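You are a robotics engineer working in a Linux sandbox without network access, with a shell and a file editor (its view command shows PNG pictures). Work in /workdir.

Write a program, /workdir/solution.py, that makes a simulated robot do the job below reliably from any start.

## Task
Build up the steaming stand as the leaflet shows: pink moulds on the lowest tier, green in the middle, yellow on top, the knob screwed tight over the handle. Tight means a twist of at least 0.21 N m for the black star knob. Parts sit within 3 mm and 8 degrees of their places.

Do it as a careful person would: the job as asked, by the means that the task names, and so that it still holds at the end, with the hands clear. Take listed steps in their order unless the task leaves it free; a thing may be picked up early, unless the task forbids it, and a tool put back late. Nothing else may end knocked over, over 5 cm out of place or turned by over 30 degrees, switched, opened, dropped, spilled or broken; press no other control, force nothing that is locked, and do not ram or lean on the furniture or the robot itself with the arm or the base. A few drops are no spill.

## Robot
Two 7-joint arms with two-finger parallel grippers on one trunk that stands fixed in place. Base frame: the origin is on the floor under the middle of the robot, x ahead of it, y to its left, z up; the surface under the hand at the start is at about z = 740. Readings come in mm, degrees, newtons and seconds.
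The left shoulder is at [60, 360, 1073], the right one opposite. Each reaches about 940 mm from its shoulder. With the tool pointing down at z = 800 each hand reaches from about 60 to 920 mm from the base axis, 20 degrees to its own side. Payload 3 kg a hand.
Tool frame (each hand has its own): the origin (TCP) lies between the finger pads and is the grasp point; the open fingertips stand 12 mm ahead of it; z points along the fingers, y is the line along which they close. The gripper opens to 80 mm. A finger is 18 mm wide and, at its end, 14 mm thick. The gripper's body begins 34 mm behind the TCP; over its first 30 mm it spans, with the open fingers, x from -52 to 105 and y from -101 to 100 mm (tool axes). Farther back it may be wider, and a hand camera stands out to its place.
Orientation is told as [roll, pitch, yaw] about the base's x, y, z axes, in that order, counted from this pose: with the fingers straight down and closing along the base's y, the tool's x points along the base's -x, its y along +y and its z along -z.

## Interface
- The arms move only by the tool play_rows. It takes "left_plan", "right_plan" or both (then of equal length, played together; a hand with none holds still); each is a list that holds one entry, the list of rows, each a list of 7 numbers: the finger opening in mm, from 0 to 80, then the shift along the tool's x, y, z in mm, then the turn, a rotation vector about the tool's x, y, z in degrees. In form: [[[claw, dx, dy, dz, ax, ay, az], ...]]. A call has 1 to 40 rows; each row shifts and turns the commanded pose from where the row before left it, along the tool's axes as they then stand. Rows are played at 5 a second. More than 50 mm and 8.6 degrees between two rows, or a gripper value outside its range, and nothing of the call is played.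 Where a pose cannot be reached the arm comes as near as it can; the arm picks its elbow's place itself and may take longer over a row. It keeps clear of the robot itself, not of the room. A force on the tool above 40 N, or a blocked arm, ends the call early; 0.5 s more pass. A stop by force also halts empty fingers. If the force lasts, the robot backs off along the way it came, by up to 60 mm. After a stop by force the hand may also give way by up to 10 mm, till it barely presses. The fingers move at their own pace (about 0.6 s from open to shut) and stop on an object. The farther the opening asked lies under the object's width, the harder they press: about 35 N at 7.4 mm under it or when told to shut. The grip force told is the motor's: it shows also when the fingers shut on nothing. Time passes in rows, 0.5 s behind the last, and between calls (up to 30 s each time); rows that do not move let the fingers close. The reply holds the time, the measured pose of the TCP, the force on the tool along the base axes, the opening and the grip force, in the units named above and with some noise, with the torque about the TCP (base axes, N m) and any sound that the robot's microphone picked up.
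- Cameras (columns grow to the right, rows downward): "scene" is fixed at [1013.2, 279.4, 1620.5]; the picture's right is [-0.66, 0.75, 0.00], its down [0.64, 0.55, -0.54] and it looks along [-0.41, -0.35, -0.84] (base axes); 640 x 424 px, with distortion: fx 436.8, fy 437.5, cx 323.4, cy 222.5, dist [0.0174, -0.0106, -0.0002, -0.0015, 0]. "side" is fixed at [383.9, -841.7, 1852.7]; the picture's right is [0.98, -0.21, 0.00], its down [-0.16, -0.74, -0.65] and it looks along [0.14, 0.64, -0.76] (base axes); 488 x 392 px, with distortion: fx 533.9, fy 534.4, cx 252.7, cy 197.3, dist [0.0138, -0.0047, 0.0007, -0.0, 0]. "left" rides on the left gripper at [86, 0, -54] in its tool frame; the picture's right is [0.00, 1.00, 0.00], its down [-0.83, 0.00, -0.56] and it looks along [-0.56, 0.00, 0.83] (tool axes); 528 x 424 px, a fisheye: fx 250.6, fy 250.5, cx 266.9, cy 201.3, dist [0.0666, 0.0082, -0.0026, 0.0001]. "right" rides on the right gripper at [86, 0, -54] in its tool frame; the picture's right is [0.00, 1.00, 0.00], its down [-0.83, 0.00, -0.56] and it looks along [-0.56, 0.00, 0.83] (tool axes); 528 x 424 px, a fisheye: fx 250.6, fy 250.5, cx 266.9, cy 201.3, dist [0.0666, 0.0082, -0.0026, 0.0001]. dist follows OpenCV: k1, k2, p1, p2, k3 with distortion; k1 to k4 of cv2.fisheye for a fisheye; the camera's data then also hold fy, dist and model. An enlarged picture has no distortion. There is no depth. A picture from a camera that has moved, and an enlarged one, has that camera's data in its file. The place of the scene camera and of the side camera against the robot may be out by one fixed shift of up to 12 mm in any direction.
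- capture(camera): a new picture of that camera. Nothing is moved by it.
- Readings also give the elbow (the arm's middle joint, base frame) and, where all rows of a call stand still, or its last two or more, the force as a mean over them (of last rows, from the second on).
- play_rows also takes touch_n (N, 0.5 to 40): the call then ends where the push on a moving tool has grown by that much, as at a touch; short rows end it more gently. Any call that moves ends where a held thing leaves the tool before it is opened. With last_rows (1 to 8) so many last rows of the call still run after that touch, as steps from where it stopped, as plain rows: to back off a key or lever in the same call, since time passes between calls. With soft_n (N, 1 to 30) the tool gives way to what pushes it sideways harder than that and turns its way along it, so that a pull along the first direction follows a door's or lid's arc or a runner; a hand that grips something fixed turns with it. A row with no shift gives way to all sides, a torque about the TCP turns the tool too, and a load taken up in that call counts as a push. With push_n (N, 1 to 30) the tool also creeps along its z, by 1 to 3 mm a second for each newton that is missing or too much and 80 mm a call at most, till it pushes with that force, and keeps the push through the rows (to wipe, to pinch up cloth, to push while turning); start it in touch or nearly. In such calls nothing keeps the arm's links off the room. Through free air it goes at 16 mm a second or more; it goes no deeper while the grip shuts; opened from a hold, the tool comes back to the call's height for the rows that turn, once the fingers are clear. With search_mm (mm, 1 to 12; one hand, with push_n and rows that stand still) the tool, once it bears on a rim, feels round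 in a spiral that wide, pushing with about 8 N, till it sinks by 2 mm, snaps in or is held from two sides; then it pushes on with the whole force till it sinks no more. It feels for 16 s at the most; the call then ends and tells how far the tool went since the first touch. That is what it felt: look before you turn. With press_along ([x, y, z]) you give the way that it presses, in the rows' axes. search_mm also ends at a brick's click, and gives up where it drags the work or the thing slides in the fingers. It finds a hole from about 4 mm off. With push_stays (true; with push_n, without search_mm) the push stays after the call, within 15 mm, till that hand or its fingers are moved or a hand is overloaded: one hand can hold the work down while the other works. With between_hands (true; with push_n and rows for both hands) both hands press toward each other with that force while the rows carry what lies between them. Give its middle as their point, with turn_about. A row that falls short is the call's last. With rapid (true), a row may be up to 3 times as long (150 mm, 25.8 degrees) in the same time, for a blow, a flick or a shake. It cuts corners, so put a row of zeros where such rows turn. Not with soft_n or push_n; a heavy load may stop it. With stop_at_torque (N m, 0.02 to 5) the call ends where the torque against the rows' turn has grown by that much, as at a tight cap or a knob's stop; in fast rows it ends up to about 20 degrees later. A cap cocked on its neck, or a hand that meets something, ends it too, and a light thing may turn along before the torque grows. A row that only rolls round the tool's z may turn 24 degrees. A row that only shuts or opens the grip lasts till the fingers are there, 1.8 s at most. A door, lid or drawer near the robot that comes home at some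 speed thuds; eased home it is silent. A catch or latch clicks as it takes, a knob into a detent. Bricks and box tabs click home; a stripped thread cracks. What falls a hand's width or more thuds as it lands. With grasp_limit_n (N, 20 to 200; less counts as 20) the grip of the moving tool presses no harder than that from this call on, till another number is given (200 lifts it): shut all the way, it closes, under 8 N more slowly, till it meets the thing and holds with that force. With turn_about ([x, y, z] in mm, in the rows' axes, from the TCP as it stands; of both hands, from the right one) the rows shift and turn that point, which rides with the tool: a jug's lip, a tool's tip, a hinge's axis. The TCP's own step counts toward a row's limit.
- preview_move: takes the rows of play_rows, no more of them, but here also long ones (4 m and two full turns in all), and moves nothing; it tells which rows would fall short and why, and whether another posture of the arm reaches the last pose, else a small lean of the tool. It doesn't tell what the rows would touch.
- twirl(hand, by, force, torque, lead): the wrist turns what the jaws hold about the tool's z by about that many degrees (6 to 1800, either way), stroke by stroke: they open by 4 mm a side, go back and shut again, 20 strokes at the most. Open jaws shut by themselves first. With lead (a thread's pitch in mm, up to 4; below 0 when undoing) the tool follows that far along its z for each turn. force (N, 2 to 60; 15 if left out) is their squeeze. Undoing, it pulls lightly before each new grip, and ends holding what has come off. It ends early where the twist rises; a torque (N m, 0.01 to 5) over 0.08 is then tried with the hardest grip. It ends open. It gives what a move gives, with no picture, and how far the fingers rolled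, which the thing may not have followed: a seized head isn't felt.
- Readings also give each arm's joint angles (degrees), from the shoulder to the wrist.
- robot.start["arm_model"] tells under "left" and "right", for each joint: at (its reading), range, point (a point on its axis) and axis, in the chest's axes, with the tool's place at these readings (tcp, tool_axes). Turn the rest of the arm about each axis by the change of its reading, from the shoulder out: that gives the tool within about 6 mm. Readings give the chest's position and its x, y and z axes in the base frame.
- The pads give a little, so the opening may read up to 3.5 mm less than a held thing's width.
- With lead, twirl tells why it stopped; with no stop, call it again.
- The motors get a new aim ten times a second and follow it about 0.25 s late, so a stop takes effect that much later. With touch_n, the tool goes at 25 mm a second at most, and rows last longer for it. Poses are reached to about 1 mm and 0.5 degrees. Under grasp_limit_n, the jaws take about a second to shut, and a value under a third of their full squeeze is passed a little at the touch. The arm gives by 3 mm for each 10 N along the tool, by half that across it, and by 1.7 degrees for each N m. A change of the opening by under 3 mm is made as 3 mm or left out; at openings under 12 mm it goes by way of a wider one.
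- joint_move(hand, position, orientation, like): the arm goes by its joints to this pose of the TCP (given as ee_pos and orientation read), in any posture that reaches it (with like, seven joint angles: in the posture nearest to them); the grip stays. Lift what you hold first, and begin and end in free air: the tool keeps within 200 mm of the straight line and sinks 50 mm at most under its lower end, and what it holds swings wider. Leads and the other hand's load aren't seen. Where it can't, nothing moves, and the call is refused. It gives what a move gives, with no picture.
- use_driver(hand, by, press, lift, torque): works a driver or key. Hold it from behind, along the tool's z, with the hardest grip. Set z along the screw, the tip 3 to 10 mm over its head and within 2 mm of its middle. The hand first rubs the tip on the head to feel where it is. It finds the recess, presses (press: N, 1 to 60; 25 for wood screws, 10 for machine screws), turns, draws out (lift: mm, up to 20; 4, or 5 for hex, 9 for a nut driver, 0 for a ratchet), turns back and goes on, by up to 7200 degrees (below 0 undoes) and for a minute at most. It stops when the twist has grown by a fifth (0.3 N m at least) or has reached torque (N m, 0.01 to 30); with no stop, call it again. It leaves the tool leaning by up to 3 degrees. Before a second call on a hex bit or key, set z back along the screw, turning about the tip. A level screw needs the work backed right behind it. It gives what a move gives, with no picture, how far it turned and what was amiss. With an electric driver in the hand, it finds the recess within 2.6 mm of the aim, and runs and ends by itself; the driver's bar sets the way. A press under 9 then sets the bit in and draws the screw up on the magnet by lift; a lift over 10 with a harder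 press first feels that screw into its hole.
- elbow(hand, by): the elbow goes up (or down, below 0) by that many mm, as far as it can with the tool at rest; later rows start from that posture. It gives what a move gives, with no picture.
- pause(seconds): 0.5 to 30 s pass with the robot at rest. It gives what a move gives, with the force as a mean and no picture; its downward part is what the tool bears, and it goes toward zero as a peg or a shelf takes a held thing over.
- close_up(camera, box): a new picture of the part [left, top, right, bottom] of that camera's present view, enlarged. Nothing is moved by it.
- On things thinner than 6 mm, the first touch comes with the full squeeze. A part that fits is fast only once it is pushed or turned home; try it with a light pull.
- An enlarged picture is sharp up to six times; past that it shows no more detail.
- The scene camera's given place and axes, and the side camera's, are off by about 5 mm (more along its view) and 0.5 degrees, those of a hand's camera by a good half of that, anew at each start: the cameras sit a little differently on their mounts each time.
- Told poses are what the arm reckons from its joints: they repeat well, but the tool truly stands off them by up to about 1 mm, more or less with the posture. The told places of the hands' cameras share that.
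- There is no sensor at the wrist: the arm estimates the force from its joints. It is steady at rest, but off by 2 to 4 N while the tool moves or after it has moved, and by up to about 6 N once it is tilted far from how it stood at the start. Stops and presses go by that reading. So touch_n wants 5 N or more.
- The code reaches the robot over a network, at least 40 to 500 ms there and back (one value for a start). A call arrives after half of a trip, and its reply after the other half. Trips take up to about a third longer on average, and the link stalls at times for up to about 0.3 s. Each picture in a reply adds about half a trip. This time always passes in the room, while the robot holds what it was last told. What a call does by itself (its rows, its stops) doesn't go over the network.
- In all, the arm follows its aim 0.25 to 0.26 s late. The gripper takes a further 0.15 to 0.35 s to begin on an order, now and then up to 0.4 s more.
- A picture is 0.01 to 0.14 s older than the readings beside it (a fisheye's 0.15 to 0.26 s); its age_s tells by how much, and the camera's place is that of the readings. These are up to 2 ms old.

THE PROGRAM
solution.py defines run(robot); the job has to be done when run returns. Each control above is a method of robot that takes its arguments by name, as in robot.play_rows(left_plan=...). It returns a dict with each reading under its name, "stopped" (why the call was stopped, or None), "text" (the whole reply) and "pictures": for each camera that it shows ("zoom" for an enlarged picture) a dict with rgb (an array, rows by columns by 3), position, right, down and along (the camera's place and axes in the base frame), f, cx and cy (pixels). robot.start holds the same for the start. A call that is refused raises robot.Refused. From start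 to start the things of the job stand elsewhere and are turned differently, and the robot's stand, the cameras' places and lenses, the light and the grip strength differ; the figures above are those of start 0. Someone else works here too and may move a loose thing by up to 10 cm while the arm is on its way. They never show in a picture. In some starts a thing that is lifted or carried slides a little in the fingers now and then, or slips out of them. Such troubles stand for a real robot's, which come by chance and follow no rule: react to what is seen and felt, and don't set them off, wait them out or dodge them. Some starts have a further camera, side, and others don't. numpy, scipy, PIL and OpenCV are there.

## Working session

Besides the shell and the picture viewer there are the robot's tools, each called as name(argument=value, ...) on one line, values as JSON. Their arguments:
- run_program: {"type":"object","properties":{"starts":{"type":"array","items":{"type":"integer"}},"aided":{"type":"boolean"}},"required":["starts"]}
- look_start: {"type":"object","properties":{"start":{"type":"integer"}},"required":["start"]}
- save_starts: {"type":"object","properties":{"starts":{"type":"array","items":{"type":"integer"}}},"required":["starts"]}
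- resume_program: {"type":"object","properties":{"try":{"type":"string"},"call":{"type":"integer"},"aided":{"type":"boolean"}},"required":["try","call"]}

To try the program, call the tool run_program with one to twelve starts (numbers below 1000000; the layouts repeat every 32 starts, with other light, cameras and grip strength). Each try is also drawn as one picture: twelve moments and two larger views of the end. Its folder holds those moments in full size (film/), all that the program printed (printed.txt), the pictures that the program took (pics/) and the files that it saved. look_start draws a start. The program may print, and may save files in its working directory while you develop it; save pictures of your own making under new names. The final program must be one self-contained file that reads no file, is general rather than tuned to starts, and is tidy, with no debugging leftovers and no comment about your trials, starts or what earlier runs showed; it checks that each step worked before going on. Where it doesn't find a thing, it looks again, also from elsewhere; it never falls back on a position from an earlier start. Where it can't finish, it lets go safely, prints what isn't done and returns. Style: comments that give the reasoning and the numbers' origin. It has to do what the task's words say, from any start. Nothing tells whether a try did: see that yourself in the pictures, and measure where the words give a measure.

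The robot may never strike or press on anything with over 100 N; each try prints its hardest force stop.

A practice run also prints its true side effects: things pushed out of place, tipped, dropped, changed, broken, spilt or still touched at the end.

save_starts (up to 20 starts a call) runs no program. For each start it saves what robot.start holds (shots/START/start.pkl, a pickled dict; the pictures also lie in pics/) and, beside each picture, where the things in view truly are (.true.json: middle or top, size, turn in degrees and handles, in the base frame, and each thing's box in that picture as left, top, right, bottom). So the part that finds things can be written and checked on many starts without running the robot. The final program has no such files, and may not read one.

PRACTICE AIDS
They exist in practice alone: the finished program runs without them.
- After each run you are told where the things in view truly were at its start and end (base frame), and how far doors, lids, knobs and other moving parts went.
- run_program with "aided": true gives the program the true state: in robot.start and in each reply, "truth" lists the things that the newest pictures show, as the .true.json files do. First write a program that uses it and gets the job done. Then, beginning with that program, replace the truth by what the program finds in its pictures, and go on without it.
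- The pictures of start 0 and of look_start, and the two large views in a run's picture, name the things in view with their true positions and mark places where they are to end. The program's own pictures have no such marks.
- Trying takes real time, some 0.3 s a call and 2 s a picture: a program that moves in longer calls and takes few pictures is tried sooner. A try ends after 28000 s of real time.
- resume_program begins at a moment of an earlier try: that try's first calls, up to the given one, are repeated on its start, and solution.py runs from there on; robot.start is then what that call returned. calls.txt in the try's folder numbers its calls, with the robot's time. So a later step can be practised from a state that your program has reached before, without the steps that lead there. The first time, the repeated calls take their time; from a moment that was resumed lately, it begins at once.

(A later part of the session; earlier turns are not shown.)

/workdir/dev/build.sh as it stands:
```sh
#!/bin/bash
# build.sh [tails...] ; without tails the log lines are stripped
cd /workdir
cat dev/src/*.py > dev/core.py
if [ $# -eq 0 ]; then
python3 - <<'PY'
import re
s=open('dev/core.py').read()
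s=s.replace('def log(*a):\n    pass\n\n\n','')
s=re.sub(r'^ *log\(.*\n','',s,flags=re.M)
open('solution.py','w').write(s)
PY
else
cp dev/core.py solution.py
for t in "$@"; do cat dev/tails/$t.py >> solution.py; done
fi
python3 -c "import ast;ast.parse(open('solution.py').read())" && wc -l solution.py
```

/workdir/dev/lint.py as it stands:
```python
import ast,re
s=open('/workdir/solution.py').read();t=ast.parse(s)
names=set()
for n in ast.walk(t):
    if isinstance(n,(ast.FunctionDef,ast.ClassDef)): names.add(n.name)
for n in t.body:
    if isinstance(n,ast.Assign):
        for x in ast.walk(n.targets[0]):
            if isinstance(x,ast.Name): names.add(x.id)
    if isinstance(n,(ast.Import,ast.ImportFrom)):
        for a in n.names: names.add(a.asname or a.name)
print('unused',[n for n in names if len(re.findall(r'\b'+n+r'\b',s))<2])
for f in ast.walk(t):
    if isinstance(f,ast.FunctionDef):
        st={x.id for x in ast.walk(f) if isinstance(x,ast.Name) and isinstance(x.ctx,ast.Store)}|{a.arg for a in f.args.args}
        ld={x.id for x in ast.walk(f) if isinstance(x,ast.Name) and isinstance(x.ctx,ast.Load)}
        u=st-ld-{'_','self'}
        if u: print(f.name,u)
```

View /workdir/runs/052_start1/film.png

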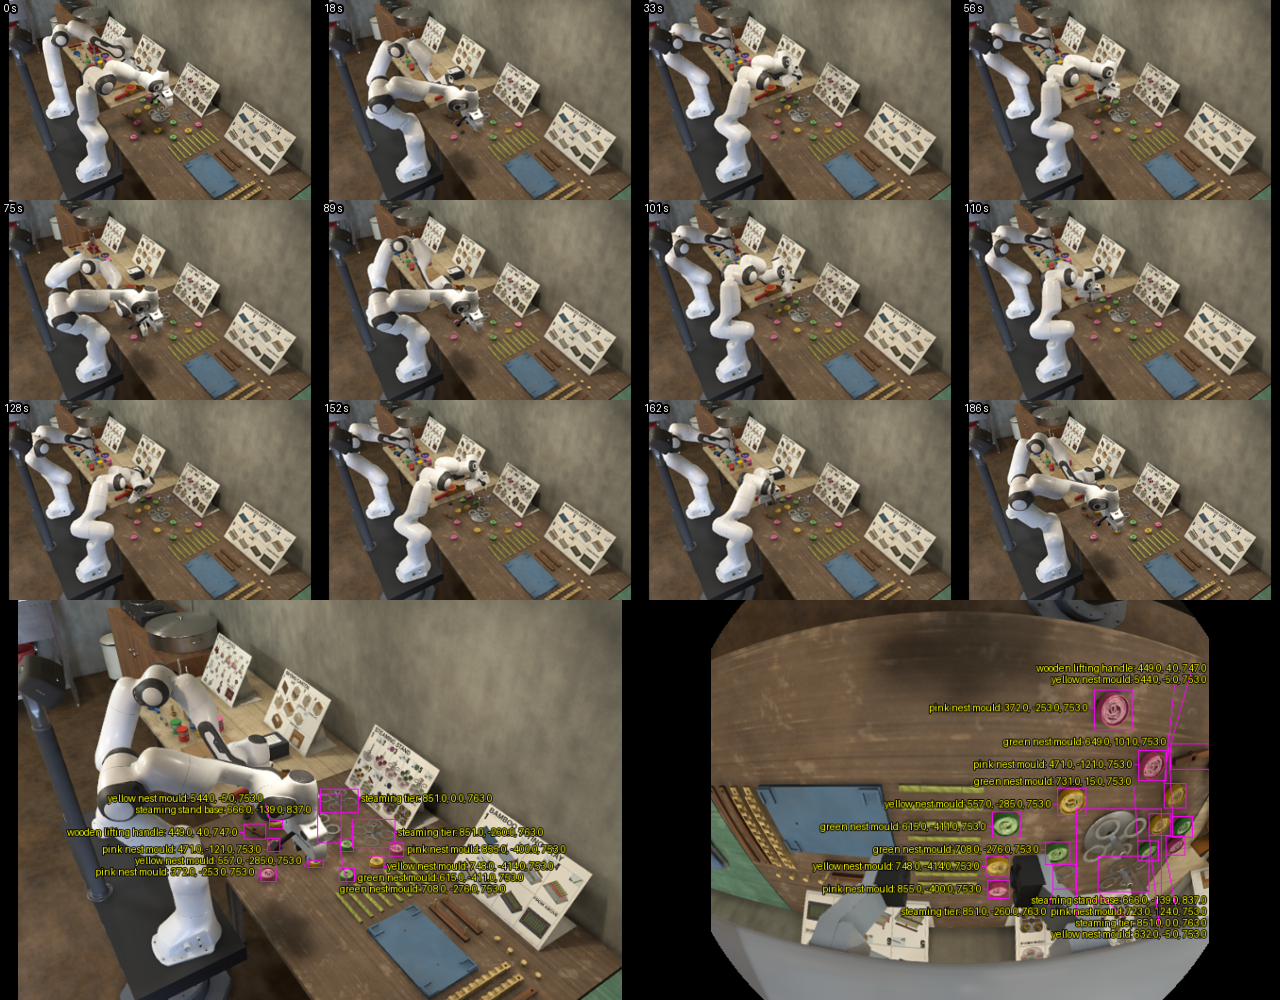

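```bash
cd /workdir; sed -n 1,387p dev/src/30_vision.py
```

```text
# ---------------------------------------------------------------------------------------------
# Seeing. Colour tells roughly where a part may be; its outline, laid over the picture's edges,
# tells whether it is there and exactly how it stands.
# ---------------------------------------------------------------------------------------------
# A part's outline is rows of: point, direction of the edge, outward normal of the wall at that
# edge, and when the edge shows clearly: always, with the wall turned away, with it facing us, or
# with the line of sight grazing it.
ALWAYS, AWAY, FACING, GRAZING = range(4)


def loop(points, shows, hollow=False):
    """The outline rows of a closed level curve that runs counter-clockwise."""
    along = np.roll(points, -1, 0) - np.roll(points, 1, 0)
    along /= np.linalg.norm(along, axis=1, keepdims=True)
    return np.c_[points, along, np.cross(along, [0, 0, -1 if hollow else 1]), np.full(len(points), shows)]


def line(start, end, count, outward=(0, 0, 0), shows=ALWAYS):
    along = np.subtract(end, start) / np.linalg.norm(np.subtract(end, start))
    return np.c_[np.linspace(start, end, count), np.tile([*along, *outward, shows], (count, 1))]


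def around(rows, count):
    """The rows, repeated evenly round the part's axis."""
    spins = [turn(z=360 * k / count).T for k in range(count)]
    return np.vstack([np.c_[rows[:, :3] @ s, rows[:, 3:6] @ s, rows[:, 6:9] @ s, rows[:, 9]] for s in spins])


def wall(radius, bottom, top, count):
    """The sides of an upright cylinder."""
    return around(line((radius, 0, bottom + 1), (radius, 0, top - 1), count, (1, 0, 0), GRAZING), 60)


def square(width, z, count):
    return around(line((width / 2, -0.38 * width, z), (width / 2, 0.38 * width, z), count), 4)


def star(radius, z):
    """The knob's lobed outline, with a lobe along x; the valleys lie 7 % deeper."""
    points = circle(radius, z, 64)
    points[:, :2] *= 0.965 + 0.035 * np.cos(np.arange(64) * 2 * np.pi * KNOB_LOBES / 64)[:, None]
    return points


def outlines():
    # A ring is so thin that its upper and lower edges blur together where its wall is in sight.
    ring = np.vstack([loop(circle(RING_OUT, RING_H, 48, RINGS[0]), AWAY),
                      loop(circle(RING_IN, RING_H, 48, RINGS[0]), AWAY, hollow=True)])
    # The bar's edges are rounded, so that its outline runs 2 mm inside its faces.
    bar = [line((16, y, z), (51, y, z), 12, (0, np.sign(y), 0), shows) for y in (-HANDLE_W / 2, HANDLE_W / 2)
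           for z, shows in ((HANDLE_H - 2, AWAY), (2, FACING))]
    bar += [line((HANDLE_L / 2, -6, z), (HANDLE_L / 2, 6, z), 8, (1, 0, 0), shows)
            for z, shows in ((HANDLE_H - 2, AWAY), (2, FACING))]
    # Where the rounding begins, a second edge shows, which must not be taken for the bar's end.
    bar.append(line((HANDLE_L / 2 - 2.4, -6, HANDLE_H - 0.4), (HANDLE_L / 2 - 2.4, 6, HANDLE_H - 0.4), 8))
    return {
        "mould": np.vstack([loop(circle(MOULD_R, MOULD_H, 72), AWAY), wall(MOULD_R, MOULD_FOOT + 1, MOULD_H, 7),
                            loop(circle(MOULD_R, MOULD_FOOT + 1, 72), FACING)]),  # above a 1 mm chamfer
        "tier": np.vstack([around(ring[np.hypot(*ring[:, :2].T) > 27], 4), square(HOLE, HUB_H, 6),
                           loop(circle(HUB_R, HUB_H - 1, 24), AWAY)]),
        "post": np.vstack([loop(circle(STUD_R - 0.9, STUD_TOP, 32), ALWAYS), square(POST, POST_TOP, 8),
                           loop(circle(STUD_R, STUD_TOP - 1, 32), AWAY)]),
        "handle": np.vstack([around(np.vstack(bar), 2), square(HOLE - 0.3, HANDLE_H, 6),
                             loop(circle(HANDLE_R, HANDLE_H, 24), ALWAYS)]),
        "knob": np.vstack([loop(star(KNOB_R - 2, KNOB_H), ALWAYS), loop(star(KNOB_R, KNOB_H - 2.2), ALWAYS),
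                           loop(star(KNOB_R, KNOB_COLLAR), FACING), loop(circle(STUD_R, KNOB_H, 24), ALWAYS)]),
    }


OUTLINES = outlines()


def chroma(rgb):
    """Red against green, and yellow against blue: logarithms of ratios, which shadows leave alone."""
    tone = np.log(cv2.GaussianBlur(rgb.astype(np.float32), (0, 0), 0.8) + 6)
    return np.dstack([tone[..., 0] - tone[..., 1], tone[..., :2].mean(2) - tone[..., 2]])


def sample(image, pixels):
    pixels = pixels.astype(np.float32)
    return cv2.remap(image, pixels[..., 0], pixels[..., 1], cv2.INTER_LINEAR, borderMode=cv2.BORDER_REPLICATE)


def level_grid(low, high, z, step):
    x, y = np.meshgrid(*[np.arange(a, b + 1e-6, step) for a, b in zip(low, high)], indexing="ij")
    return np.dstack([x, y, np.full_like(x, z)])


class View:
    """A picture of a hand's camera, with the hand as it stood."""
    # Each material's bearing in the plane of chroma(), seen from the table's brown: middle and
    # half width. The steel parts and the black knob are both grey.
    HUES = {"pink": (-35, 32), "green": (172, 24), "yellow": (96, 24), "grey": (235, 24), "wood": (22, 38)}

    def __init__(self, picture, hand):
        self.picture, self.hand, self.rgb = picture, hand, picture["rgb"]
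        self.enlarged = picture.get("model") != "fisheye"
        self.told = (picture["position"] - np.array([0, 0, hand.bias]),
                     np.stack([picture[k] for k in ("right", "down", "along")], 1))
        self.tool = hand.pose[:3].copy(), hand.axes.copy(), hand.width
        tone = np.log(cv2.GaussianBlur(self.rgb.astype(np.float32), (0, 0), 1.0) + 12)
        # Parts differ from their background more surely in colour than in brightness.
        self.tone = 2 * tone - tone.mean(2, keepdims=True)
        self.slopes = np.gradient(self.tone, axis=(1, 0))
        tint = chroma(self.rgb) - hand.brown
        self.strength = ((np.hypot(tint[..., 0], tint[..., 1]) - 0.07) / 0.07).clip(0, 1)
        self.hue = np.degrees(np.arctan2(tint[..., 1], tint[..., 0]))
        # The noodles' coils look like a mould's rim, so edges inside a mould's colour do not count.
        brush = cv2.getStructuringElement(cv2.MORPH_ELLIPSE, (5, 5))
        self.noodles = np.max([cv2.erode(cv2.dilate(self.cover(c), brush), brush, iterations=4) for c in COLOURS], 0)

    def camera(self, mount=None):
        mount = self.hand.mount if mount is None else mount
        return self.told[0] + self.told[1] @ mount[:3], self.told[1] @ turn(*mount[3:])

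    @property
    def eye(self):
        return self.camera()[0]

    def facing(self, mould):
        """How squarely the mould's top faces the camera, from 1 down to -1 when its underside does."""
        return (self.eye - mould.waist) @ mould.axes[:, 2] / np.linalg.norm(self.eye - mould.waist)

    def project(self, points, mount=None):
        eye, axes = self.camera(mount)
        local = (points - eye) @ axes
        picture, off = self.picture, np.hypot(local[..., 0], local[..., 1]) + 1e-9
        if self.enlarged:
            scale = 1 / local[..., 2].clip(1e-3)
        else:
            angle = np.arctan2(off, local[..., 2])
            scale = angle * np.polyval([*picture["dist"][::-1], 1], angle ** 2) / off
        focal = picture["f"], picture.get("fy", picture["f"])
        return local[..., :2] * scale[..., None] * focal + (picture["cx"], picture["cy"])

    def shows(self, points, things=()):
        """Which points lie in the picture, hidden neither by the hand nor by the things."""
        eye, axes = self.camera()
        pixels, rays = self.project(points), eye - points
        length = np.linalg.norm(rays, axis=-1)
        seen = (pixels > 4).all(-1) & (pixels < np.array(self.rgb.shape[1::-1]) - 5).all(-1)
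        seen &= -rays @ axes[:, 2] > 0.52 * length  # the fisheye's circle ends 60 degrees out
        at, tool, width = self.tool
        start, inverse = (points - at) @ tool, 1 / (rays @ tool + 1e-9)
        for low, high in hand_boxes(width)[[0, *range(-6, 0)]]:
            enter, leave = (low - start) * inverse, (high - start) * inverse
            seen &= np.minimum(enter, leave).max(-1).clip(0.02) > np.maximum(enter, leave).min(-1)
        for thing in things:
            start, way = (points - thing.at) @ thing.axes, rays @ thing.axes + 1e-9
            # Rings and the stand's foot are so flat that they hide next to nothing.
            for x, y, radius, bottom, top in (row for row in SOLIDS[thing.kind] if row[4] - row[3] > FOOT_H + 1):
                first, last = np.sort([(z - start[..., 2]) / way[..., 2] for z in (bottom, top)], 0).clip(0, 1)
                off, level = start[..., :2] - (x, y), way[..., :2]
                nearest = (-(off * level).sum(-1) / (level ** 2).sum(-1)).clip(first, last)
                through = np.linalg.norm(off + nearest[..., None] * level, axis=-1) < radius - 0.3
                seen &= ~(through & ((last - first) * length > 2))
        return seen

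    def cover(self, material):
        """How surely each pixel shows that material, 0 to 1; with None, anything but the table."""
        if material is None:
            return self.strength
        middle, half = self.HUES[material]
        return (self.strength * ((half - np.abs(wrap(self.hue - middle))) / 8 + 0.5).clip(0, 1)).astype(np.float32)

    def outline(self, things, others=None):
        """The things' edges that show from here: points and directions. With others, hidden ones are left out."""
        rows = [np.c_[t.points(o[:, :3]), o[:, 3:6] @ t.axes.T, o[:, 6:9] @ t.axes.T, o[:, 9]]
                for t in things for o in [OUTLINES[t.kind]]]
        rows = np.vstack(rows)
        rays = self.eye - rows[:, :3]
        rays /= np.linalg.norm(rays, axis=1, keepdims=True)
        facing = (rays * rows[:, 6:9]).sum(1)
        # Of the 60 upright lines round a wall, those within half a step of its outline are taken.
        grazing = abs(facing) < 0.053 * np.linalg.norm(np.cross(rays, rows[:, 3:6]), axis=1)
        rows = rows[np.choose(rows[:, 9].astype(int), [True, facing < 0.04, facing > 0.1, grazing])]
        if others is not None:
            # The cylinders that stand for a handle or a knob are too coarse to tell what they hide of it.
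            rows = rows[self.shows(rows[:, :3], [*others, *(t for t in things if t.kind not in ("handle", "knob"))])]
        return rows[:, :3], rows[:, 3:6]

    def edges(self, points, along, reach):
        """Searches across the outline for edges that run like it, up to reach pixels away.

        Returns the points' pixels and normals, and for steps along each normal the offset and
        the weight of an edge (0 where there is none).
        """
        pixels = self.project(points)
        run = self.project(points + 0.05 * along) - pixels
        normals = run[:, ::-1] * (1, -1) / np.linalg.norm(run, axis=1, keepdims=True)
        steps = np.arange(-2 * int(reach) - 3, 2 * int(reach) + 4) / 2
        track = pixels[:, None] + normals[:, None] * steps[:, None]
        dx, dy = (sample(slope, track) for slope in self.slopes)
        nx, ny = normals[:, 0, None, None], normals[:, 1, None, None]
        across, askew = np.linalg.norm(dx * nx + dy * ny, axis=2), np.linalg.norm(dx * ny - dy * nx, axis=2)
        across = cv2.GaussianBlur(across, (5, 1), 1.0)
        before, here, after = across[:, :-2], across[:, 1:-1], across[:, 2:]
        # 0.012 per pixel is about what the pictures' grain reaches.
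        peak = (here > before) & (here >= after) & (here > 0.012) & (here > 1.7 * askew[:, 1:-1])
        peak &= sample(self.noodles, track[:, 1:-1]) < 0.5
        offsets = steps[1:-1] + 0.25 * (after - before) / np.where(peak, 2 * here - before - after, np.inf)
        return pixels, normals, offsets, peak * here / (here + 0.03)


def shifted(things, pivot, shift, spin):
    return [t.moved(pivot + shift + spin @ (t.at - pivot), spin @ t.axes) for t in things]


def sweep(view, things, reach, turns):
    """Slides and turns the things, as one, over the table; returns them where their outline fits best."""
    step, middle = 1.25, things[0].at
    points, _ = view.outline(things)
    z = np.median(points[:, 2])

    def flat(points):
        return (view.eye + (points - view.eye) * ((z - view.eye[2]) / (points[:, 2:] - view.eye[2])))[:, :2]

    size = int(np.linalg.norm(flat(points) - middle[:2], axis=1).max() / step) + 8
    slide = int(reach / step)
    half = (size + slide) * step
    tone = sample(view.tone, view.project(level_grid(middle[:2] - half, middle[:2] + half, z, step)))
    dx, dy = np.gradient(tone, axis=(0, 1))
    # Doubled angles make an edge count the same whichever side is the brighter.
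    field = np.dstack([(dx * dx - dy * dy).sum(2), (2 * dx * dy).sum(2)])
    field = cv2.GaussianBlur(field / ((dx * dx + dy * dy).sum(2, keepdims=True) + 0.04 ** 2), (0, 0), 0.8)
    best = (-np.inf, things)
    for angle in turns:
        turned = shifted(things, middle, 0, turn(z=angle))
        points, along = view.outline(turned)
        run = flat(points + along) - flat(points)
        double = 2 * np.arctan2(run[:, 1], run[:, 0])
        cells = np.round((flat(points) - middle[:2]) / step).astype(int).clip(-size, size) + size
        pattern = np.zeros((2 * size + 1, 2 * size + 1, 2), np.float32)
        np.add.at(pattern, tuple(cells.T), -np.c_[np.cos(double), np.sin(double)] / len(points))
        scores = cv2.matchTemplate(field, pattern, cv2.TM_CCORR)
        if scores.max() > best[0]:
            cell = np.array(np.unravel_index(scores.argmax(), scores.shape))
            best = (scores.max(), shifted(turned, middle, np.r_[(cell - slide) * step, 0], np.eye(3)))
    return best[1]


@dataclass
class Fit:
    """Where the things are, which share of their outline has an edge under it, and how much of it is in sight."""
    things: list
    match: float = 0.0
    sight: float = 0.0
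    pairs: tuple = ()  # the matched points in the first thing's axes, their pixels and their normals

    @property
    def thing(self):
        return self.things[0]


def best_of(fits):
    return max(fits, key=lambda each: each.match)


def fit(view, things, spread, others=(), bearing=0.0, play=0.45):
    """Moves the things, as one, onto the picture's edges.

    spread tells how far off they may be: along x, y, z and about x, y, z, with x at that bearing.
    An edge matches within a pixel or within play, by default what the parts' sizes are good to.
    """
    spread, basis, moved = np.array(spread, float) + 1e-3, turn(z=bearing), np.zeros(6)
    trials = np.random.default_rng(0).uniform(-1, 1, (2500, 6))
    trials[0] = 0
    # First a search among many trial poses, which neighbouring edges cannot lead astray; then
    # least squares on the nearest edges.
    for share, scale in ((1, 0), (0.5, 0), (0.25, 0), (0, 3), (0, 2), (0, 1.4), (0, 1), (0, 1)):
        points, along = view.outline(things, others)
        if len(points) < 12:
            return Fit(things)
        pivot = things[0].points(OUTLINES[things[0].kind][:, :3].mean(0))
        ways = [np.tile(axis, (len(points), 1)) for axis in basis.T]
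        ways += [np.radians(np.cross(axis, points - pivot)) for axis in basis.T]
        flow = np.stack([view.project(points + 0.1 * way) - view.project(points) for way in ways], -1) * 10 * spread
        reach = min(share * np.abs(flow).sum(2).max() / 1.5, 120) + 2 * scale + 2
        pixels, normals, offsets, weights = view.edges(points, along, reach)
        local = (points - things[0].at) @ things[0].axes
        gain = (flow * normals[..., None]).sum(1)
        if share:
            moves = share * gain @ trials.T
            blur = max(0.22 * moves.std(), 0.8) * 2
            ramp = np.arange(-int(2 * blur), int(2 * blur) + 1)
            padded = np.pad(weights, ((0, 0), (ramp[-1], ramp[-1])))
            near = np.max([padded[:, k:k + weights.shape[1]] * np.exp(-0.5 * (r / blur) ** 2)
                           for k, r in enumerate(ramp)], 0)
            cells = np.round(2 * moves + weights.shape[1] // 2).astype(int).clip(0, weights.shape[1] - 1)
            scores = np.take_along_axis(near, cells, 1).mean(0) - 0.01 * ((moved + share * trials) ** 2).sum(1)
            change = share * trials[scores.argmax()]
        else:
            nearest = (weights / (1 + (offsets / scale) ** 2)).argmax(1)[:, None]
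            offset, weight = (np.take_along_axis(a, nearest, 1)[:, 0] for a in (offsets, weights))
            trust = weight / (1 + (offset / scale) ** 2)
            change = np.linalg.solve(gain.T @ (trust[:, None] * gain) + 4 * np.eye(6),
                                     gain.T @ (trust * offset) - 4 * moved)
        moved += change
        change *= spread
        things = shifted(things, pivot, basis @ change[:3], turn(*basis @ change[3:]))
    pixel = np.linalg.norm(pivot - view.eye) / view.picture["f"]
    hit = (weight > 0) & (np.abs(offset) < max(1.0, play / pixel))
    return Fit(things, hit.mean(), len(points) / len(view.outline(things)[0]),
               (local[hit], (pixels + offset[:, None] * normals)[hit], normals[hit]))


def solve_mount(sightings, height):
    """How a camera truly sits on its hand, from views of one tier at a known height.

    Returns the mount, how much too high the arm tells its own place, and the largest
    disagreement that is left between the views.
    """
    first = sightings[0][1].thing

    def misses(x):
        mount, slips = x[:6], x[10:].reshape(-1, 3)
        # The mount is off by some 4 mm and 0.3 degrees, each told pose by a quarter of a millimetre.
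        rows = [mount / (4, 4, 6, 0.3, 0.3, 0.3), [(x[8] - height) / 1.5], slips.ravel() / 0.25]
        for (view, found), slip in zip(sightings, slips):
            local, pixels, normals = found.pairs
            yaw = x[9] + 90 * np.round((found.thing.yaw - x[9]) / 90)
            points = x[6:9] + slip + local @ turn(z=yaw).T
            rows.append(((view.project(points, mount) - pixels) * normals).sum(1) / 2)
        return np.concatenate(rows)

    x = least_squares(misses, np.r_[np.zeros(6), first.at, first.yaw, np.zeros(3 * len(sightings))]).x
    return x[:6], x[8] - height, np.abs(x[10:]).max()


# How each part is searched for: its material, the height and radius of its patch of colour, how
# much of that patch it fills at least, how far it may lie from the patch's middle, and its turns.
LOOKS = {
    "mould": (None, 20, 24, 0.55, 12, [0]),
    "tier": ("grey", 3, 76, 0.16, 36, range(0, 90, 4)),
    "handle": ("wood", 12, 48, 0.08, 30, range(0, 180, 5)),
    "knob": ("grey", 18, 13, 0.45, 10, range(0, 45, 9)),
}
# The least share of a part's outline that must match. The true part gives 0.7 or more.
SURE = {"mould": 0.45, "tier": 0.58, "handle": 0.55, "knob": 0.55, "post": 0.5, "stand": 0.62}


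def patches(view, material, z, radius, fill, known, count):
    """The middles of the best patches of that material on bare table, outside the known things."""
    step = 3.0
    grid = level_grid(view.eye[:2] - 390, view.eye[:2] + 390, z, step)
    rays = view.eye - grid
    # Seen more than 55 degrees from above, parts hide each other and their outlines flatten.
    free = view.shows(grid, known) & (np.hypot(rays[..., 0], rays[..., 1]) < 1.43 * rays[..., 2])
    cover = sample(view.cover(material), view.project(grid)) * free

    def total(image, reach):
        ticks = np.arange(-int(reach / step), int(reach / step) + 1) * step
        disc = (np.hypot(*np.meshgrid(ticks, ticks)) <= reach).astype(np.float32)
        return cv2.filter2D(image.astype(np.float32), -1, disc, borderType=cv2.BORDER_CONSTANT), disc.sum()

    inside, area = total(cover, radius)
    (near, near_area), (far, far_area) = total(cover, radius + 14), total(cover, radius + 26)
    score, middles = inside / area - 0.7 * (far - near) / (far_area - near_area), []
    score[(grid[..., :2] < WORKSPACE[0]).any(2) | (grid[..., :2] > WORKSPACE[1]).any(2)] = -1
    while len(middles) < count and score.max() > fill:
        middles.append(grid[np.unravel_index(score.argmax(), score.shape)])
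        score[np.linalg.norm(grid - middles[-1], axis=2) < 1.3 * radius + 10] = -1
    return middles


def tinted(view, thing, others=()):
    """The share of the thing's top that shows its own colour."""
    rim, _ = view.outline([thing], others)
    if thing.kind == "tier":
        top = thing.points(np.vstack([circle((RING_IN + RING_OUT) / 2, RING_H, 12, ring) for ring in RINGS]))
    else:
        middle = thing.points([0, 0, OUTLINES[thing.kind][0, 2]])
        top = middle + 0.7 * (rim - middle)
    top = top[view.shows(top, others)]
    cover = view.cover(thing.colour or LOOKS[thing.kind][0])
    return sample(cover, view.project(top)[None]).mean() if len(top) else 0.0


def coiled(view, mould):
    """Whether noodles show on the mould's top. Face on, their coils differ in tone by 0.4, an underside by 0.1."""
    rings = mould.points(np.stack([circle(radius, MOULD_H - 3, 36) for radius in np.arange(6, 20, 1.75)]))
    contrast = np.abs(np.diff(sample(view.tone, view.project(rings)).mean(2), axis=0)).mean()
    return contrast > 0.19 * view.facing(mould)
```

```bash
cd /workdir; sed -n 430,552p dev/src/30_vision.py; dev/build.sh; python3 dev/lint.py; awk 'length>120' solution.py | head; grep -n "log(" solution.py | head
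```

```text
    return any((np.hypot(*(c[:, :2] - thing.at[:2]).T) < c[:, 2]).any() for c in map(Thing.cylinders, others))


def entry(eye, rays, at, axes, radius, bottom, top):
    """How far along each ray it enters a cylinder, for each of that cylinder's places and axes; inf for a miss."""
    off, axes = np.float32(eye - at), np.float32(axes)
    height, rise = (off * axes).sum(1, keepdims=True), axes @ rays.T + np.float32(1e-6)
    a, b = (1 - rise ** 2).clip(1e-6), off @ rays.T - height * rise
    half = np.sqrt((b * b - a * ((off ** 2).sum(1, keepdims=True) - height ** 2 - radius ** 2)).clip(0))
    ends = (bottom - height) / rise, (top - height) / rise
    enter, leave = np.maximum((-b - half) / a, np.minimum(*ends)), np.minimum((half - b) / a, np.maximum(*ends))
    return np.where(enter < leave, enter, np.inf)


def depths(eye, rays, things):
    """How far along each ray it meets one of the things."""
    nearest = np.full(len(rays), np.inf, np.float32)
    for thing in things:
        for x, y, *size in SOLIDS[thing.kind]:
            cylinder = eye, rays, thing.points([[x, y, 0]]), thing.axes.T[2:]
            depth = entry(*cylinder, *map(float, size))[0]
            if size[0] == RING_OUT:
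                depth[entry(*cylinder, RING_IN, 0, RING_H)[0] < depth + 0.01] = np.inf
            nearest = np.minimum(nearest, depth)
    return nearest


class Shapes:
    """Views of one place from several sides. Their patches of colour show a mould however it lies."""
    STEP = 1.7  # between the rays that stand for a view

    def __init__(self, views, middle, reach):
        self.views, self.middle, self.reach, self.bundles = views, middle, reach, []
        for view in views:
            across = np.linalg.svd((middle - view.eye)[None])[2][[1, 2, 0]]
            points = middle + level_grid((-reach, -reach), (reach, reach), 0, self.STEP) @ across
            seen, pixels = view.shows(points), view.project(points)
            rays = points[seen] - view.eye
            # Closing the patches fills in the shadows between the noodles.
            closed = {c: cv2.morphologyEx(view.cover(c), cv2.MORPH_CLOSE, np.ones((5, 5))) for c in COLOURS}
            tints = {colour: sample(cover, pixels)[seen] > 0.5 for colour, cover in closed.items()}
            self.bundles.append((view.eye, np.float32(rays / np.linalg.norm(rays, axis=1, keepdims=True)), tints))

    def evidence(self, colour, known, middle, reach):
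        """For each view, its rays near that place: how far each is free, and what it tells of a further mould.

        That is 1 for its colour and -1 for none, but 0 where a known mould accounts for the colour,
        and little for another mould's colour, as that mould may lie unknown in front.
        """
        known = [thing for thing in known if np.linalg.norm(thing.at - middle) < 300]
        for eye, rays, tints in self.bundles:
            near = ((middle - eye) ** 2).sum() - (rays @ (middle - eye)) ** 2 < reach ** 2
            rays, votes = rays[near], np.select([tints[colour], np.any([*tints.values()], 0)], [1, -0.2], -1)[near]
            votes[(votes > 0) & np.isfinite(depths(eye, rays, [t for t in known if t.colour == colour]))] = 0
            yield eye, rays, depths(eye, rays, known), np.float32(votes)

    def fit(self, guess, shift, lean, known):
        """The mould that best covers the colour near the guess, which share of it has that colour, and its votes.

        The best few of many trial poses breed the next ones, with ever smaller changes.
        """
        bundles = list(self.evidence(guess.colour, known, guess.waist, MOULD_R + 5 + 2 * np.max(shift)))

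        def covered(waists, axes, every):
            for eye, rays, free, votes in bundles:
                depth = np.minimum(*(entry(eye, rays[::every], waists - WAIST * axes, axes, *solid[2:])
                                     for solid in SOLIDS["mould"]))
                yield depth < free[::every], votes[::every]

        chance, waists, axes = np.random.default_rng(0), guess.waist[None], guess.axes.T[2:]
        for scale in np.geomspace(1, 0.03, 14):
            parents = chance.integers(len(waists), size=int(80 + 200 * scale))
            # A mould on its head has nearly the same outline.
            flips = np.where(chance.random((len(parents), 1)) < 0.15 * (lean > 30), -1, 1)
            changes = scale * chance.normal(size=(2, len(parents), 3))
            waists = np.vstack([waists, waists[parents] + shift * changes[0]])
            axes = np.vstack([axes, flips * axes[parents] + np.radians(lean) * changes[1]])
            axes /= np.linalg.norm(axes, axis=1, keepdims=True)
            best = np.argsort(-sum(hit @ votes for hit, votes in covered(waists, axes, 3 if scale > 0.2 else 1)))[:8]
            waists, axes = waists[best], axes[best]
        votes = np.concatenate([votes[hit[0]] for hit, votes in covered(waists[:1], axes[:1], 1)])
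        # Less than 8 square centimetres in all views together are no proof.
        share = (votes > 0).sum() / max(np.abs(votes).sum(), 800 / self.STEP ** 2)
        return lying(guess.colour, waists[0], axes[0]), share, votes.sum()

    def upturned(self, mould, known):
        """Whether the mould lies the other way up. The noodles tell, in the views that show one of its faces."""
        vote = 0
        for view in self.views:
            sight = view.facing(mould)
            face = mould if sight > 0 else mould.flipped()
            if abs(sight) > 0.3 and view.shows(face.points(circle(18, MOULD_H + 3, 8)), known).mean() > 0.8:
                vote += sight if coiled(view, face) else -sight
                log("   face", sight, coiled(view, face))
        return vote < 0

    def seated(self, seat, known):
        """Whether a mould lies in that seat, give or take the play of its tier on the post."""
        mould, share, votes = self.fit(seat, 4, 10, known)
        off = mould.waist - seat.waist
        log("shape", seat.colour, seat.at, "share", share, "lean", mould.lean, "off", off)
        # Caught on its ring, a mould lies 4 mm too high and leans by 11 degrees, or more; on its head, 2 mm too high.
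        caught = off[2] > (2.5 if mould.lean > 7.5 else 5) or (off[2] > 1.5 and self.upturned(mould, known))
        if caught:  # a mould that is mostly hidden fits many poses; a level one has to be 0.6 square centimetres worse
            level = self.fit(seat.moved(seat.at + (0, 0, 0.7)), np.array([4, 4, 0]), 0, known)[2]
            log("   gain", votes - level)
            caught = (votes - level) * self.STEP ** 2 > 60
        return share > 0.55 and np.linalg.norm(off) < 15 and not caught

    def search(self, colour, known):
        """A mould of that colour that is not yet known, or None."""
        spots = np.vstack([level_grid(self.middle[:2] - self.reach, self.middle[:2] + self.reach, z, 10).reshape(-1, 3)
                           for z in np.arange(TABLE + 14, self.middle[2] + 55, 10)])
        counts = 0
        for eye, rays, _, votes in self.evidence(colour, known, self.middle, 2 * self.reach):
            off = np.float32(spots - eye)
            counts += np.sqrt(((off ** 2).sum(1, keepdims=True) - (off @ rays[votes > 0][::5].T) ** 2 < 18 ** 2).sum(1))
        mould, share, _ = self.fit(lying(colour, spots[counts.argmax()], (0, 0, 1)), 7, 70, known)
        log("search", colour, "share", share, "waist", mould.waist, "axis", mould.axes[:, 2], "lean", mould.lean)
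        if share < 0.75:
            return None
        mould = mould.flipped() if self.upturned(mould, known) else mould
        return mould if mould.astray else Thing("mould", np.r_[mould.waist[:2], TABLE], colour=colour)
1942 solution.py
unused []
583:    tone = np.log(cv2.GaussianBlur(rgb.astype(np.float32), (0, 0), 0.8) + 6)
609:        tone = np.log(cv2.GaussianBlur(self.rgb.astype(np.float32), (0, 0), 1.0) + 12)
```

```bash
cd /workdir; cp -r dev/src dev/bak/src_c14; cp solution.py dev/bak/final_a.py; md5sum solution.py; tail -15 solution.py
```

```text
ae5a407d8bbc23e75c09d7c8350981ad  solution.py
                    self.park(hand)
                return
            except (Blocked, self.robot.Refused) as reason:
                print(f"Setback: {reason}.")


def run(robot):
    job = Job(robot)
    reason = job.build()
    job.leave()
    if reason:
        left = [f"put on {count} x {' '.join(key[::-1]).strip()}" for key, count in job.needed().items()]
        print(f"Not done, because {reason}. Still to do: {', '.join(left + ['tighten the knob'] * (not job.tight))}.")
    else:
        print("Done: all parts are on the stand, and the knob is tight.")
```

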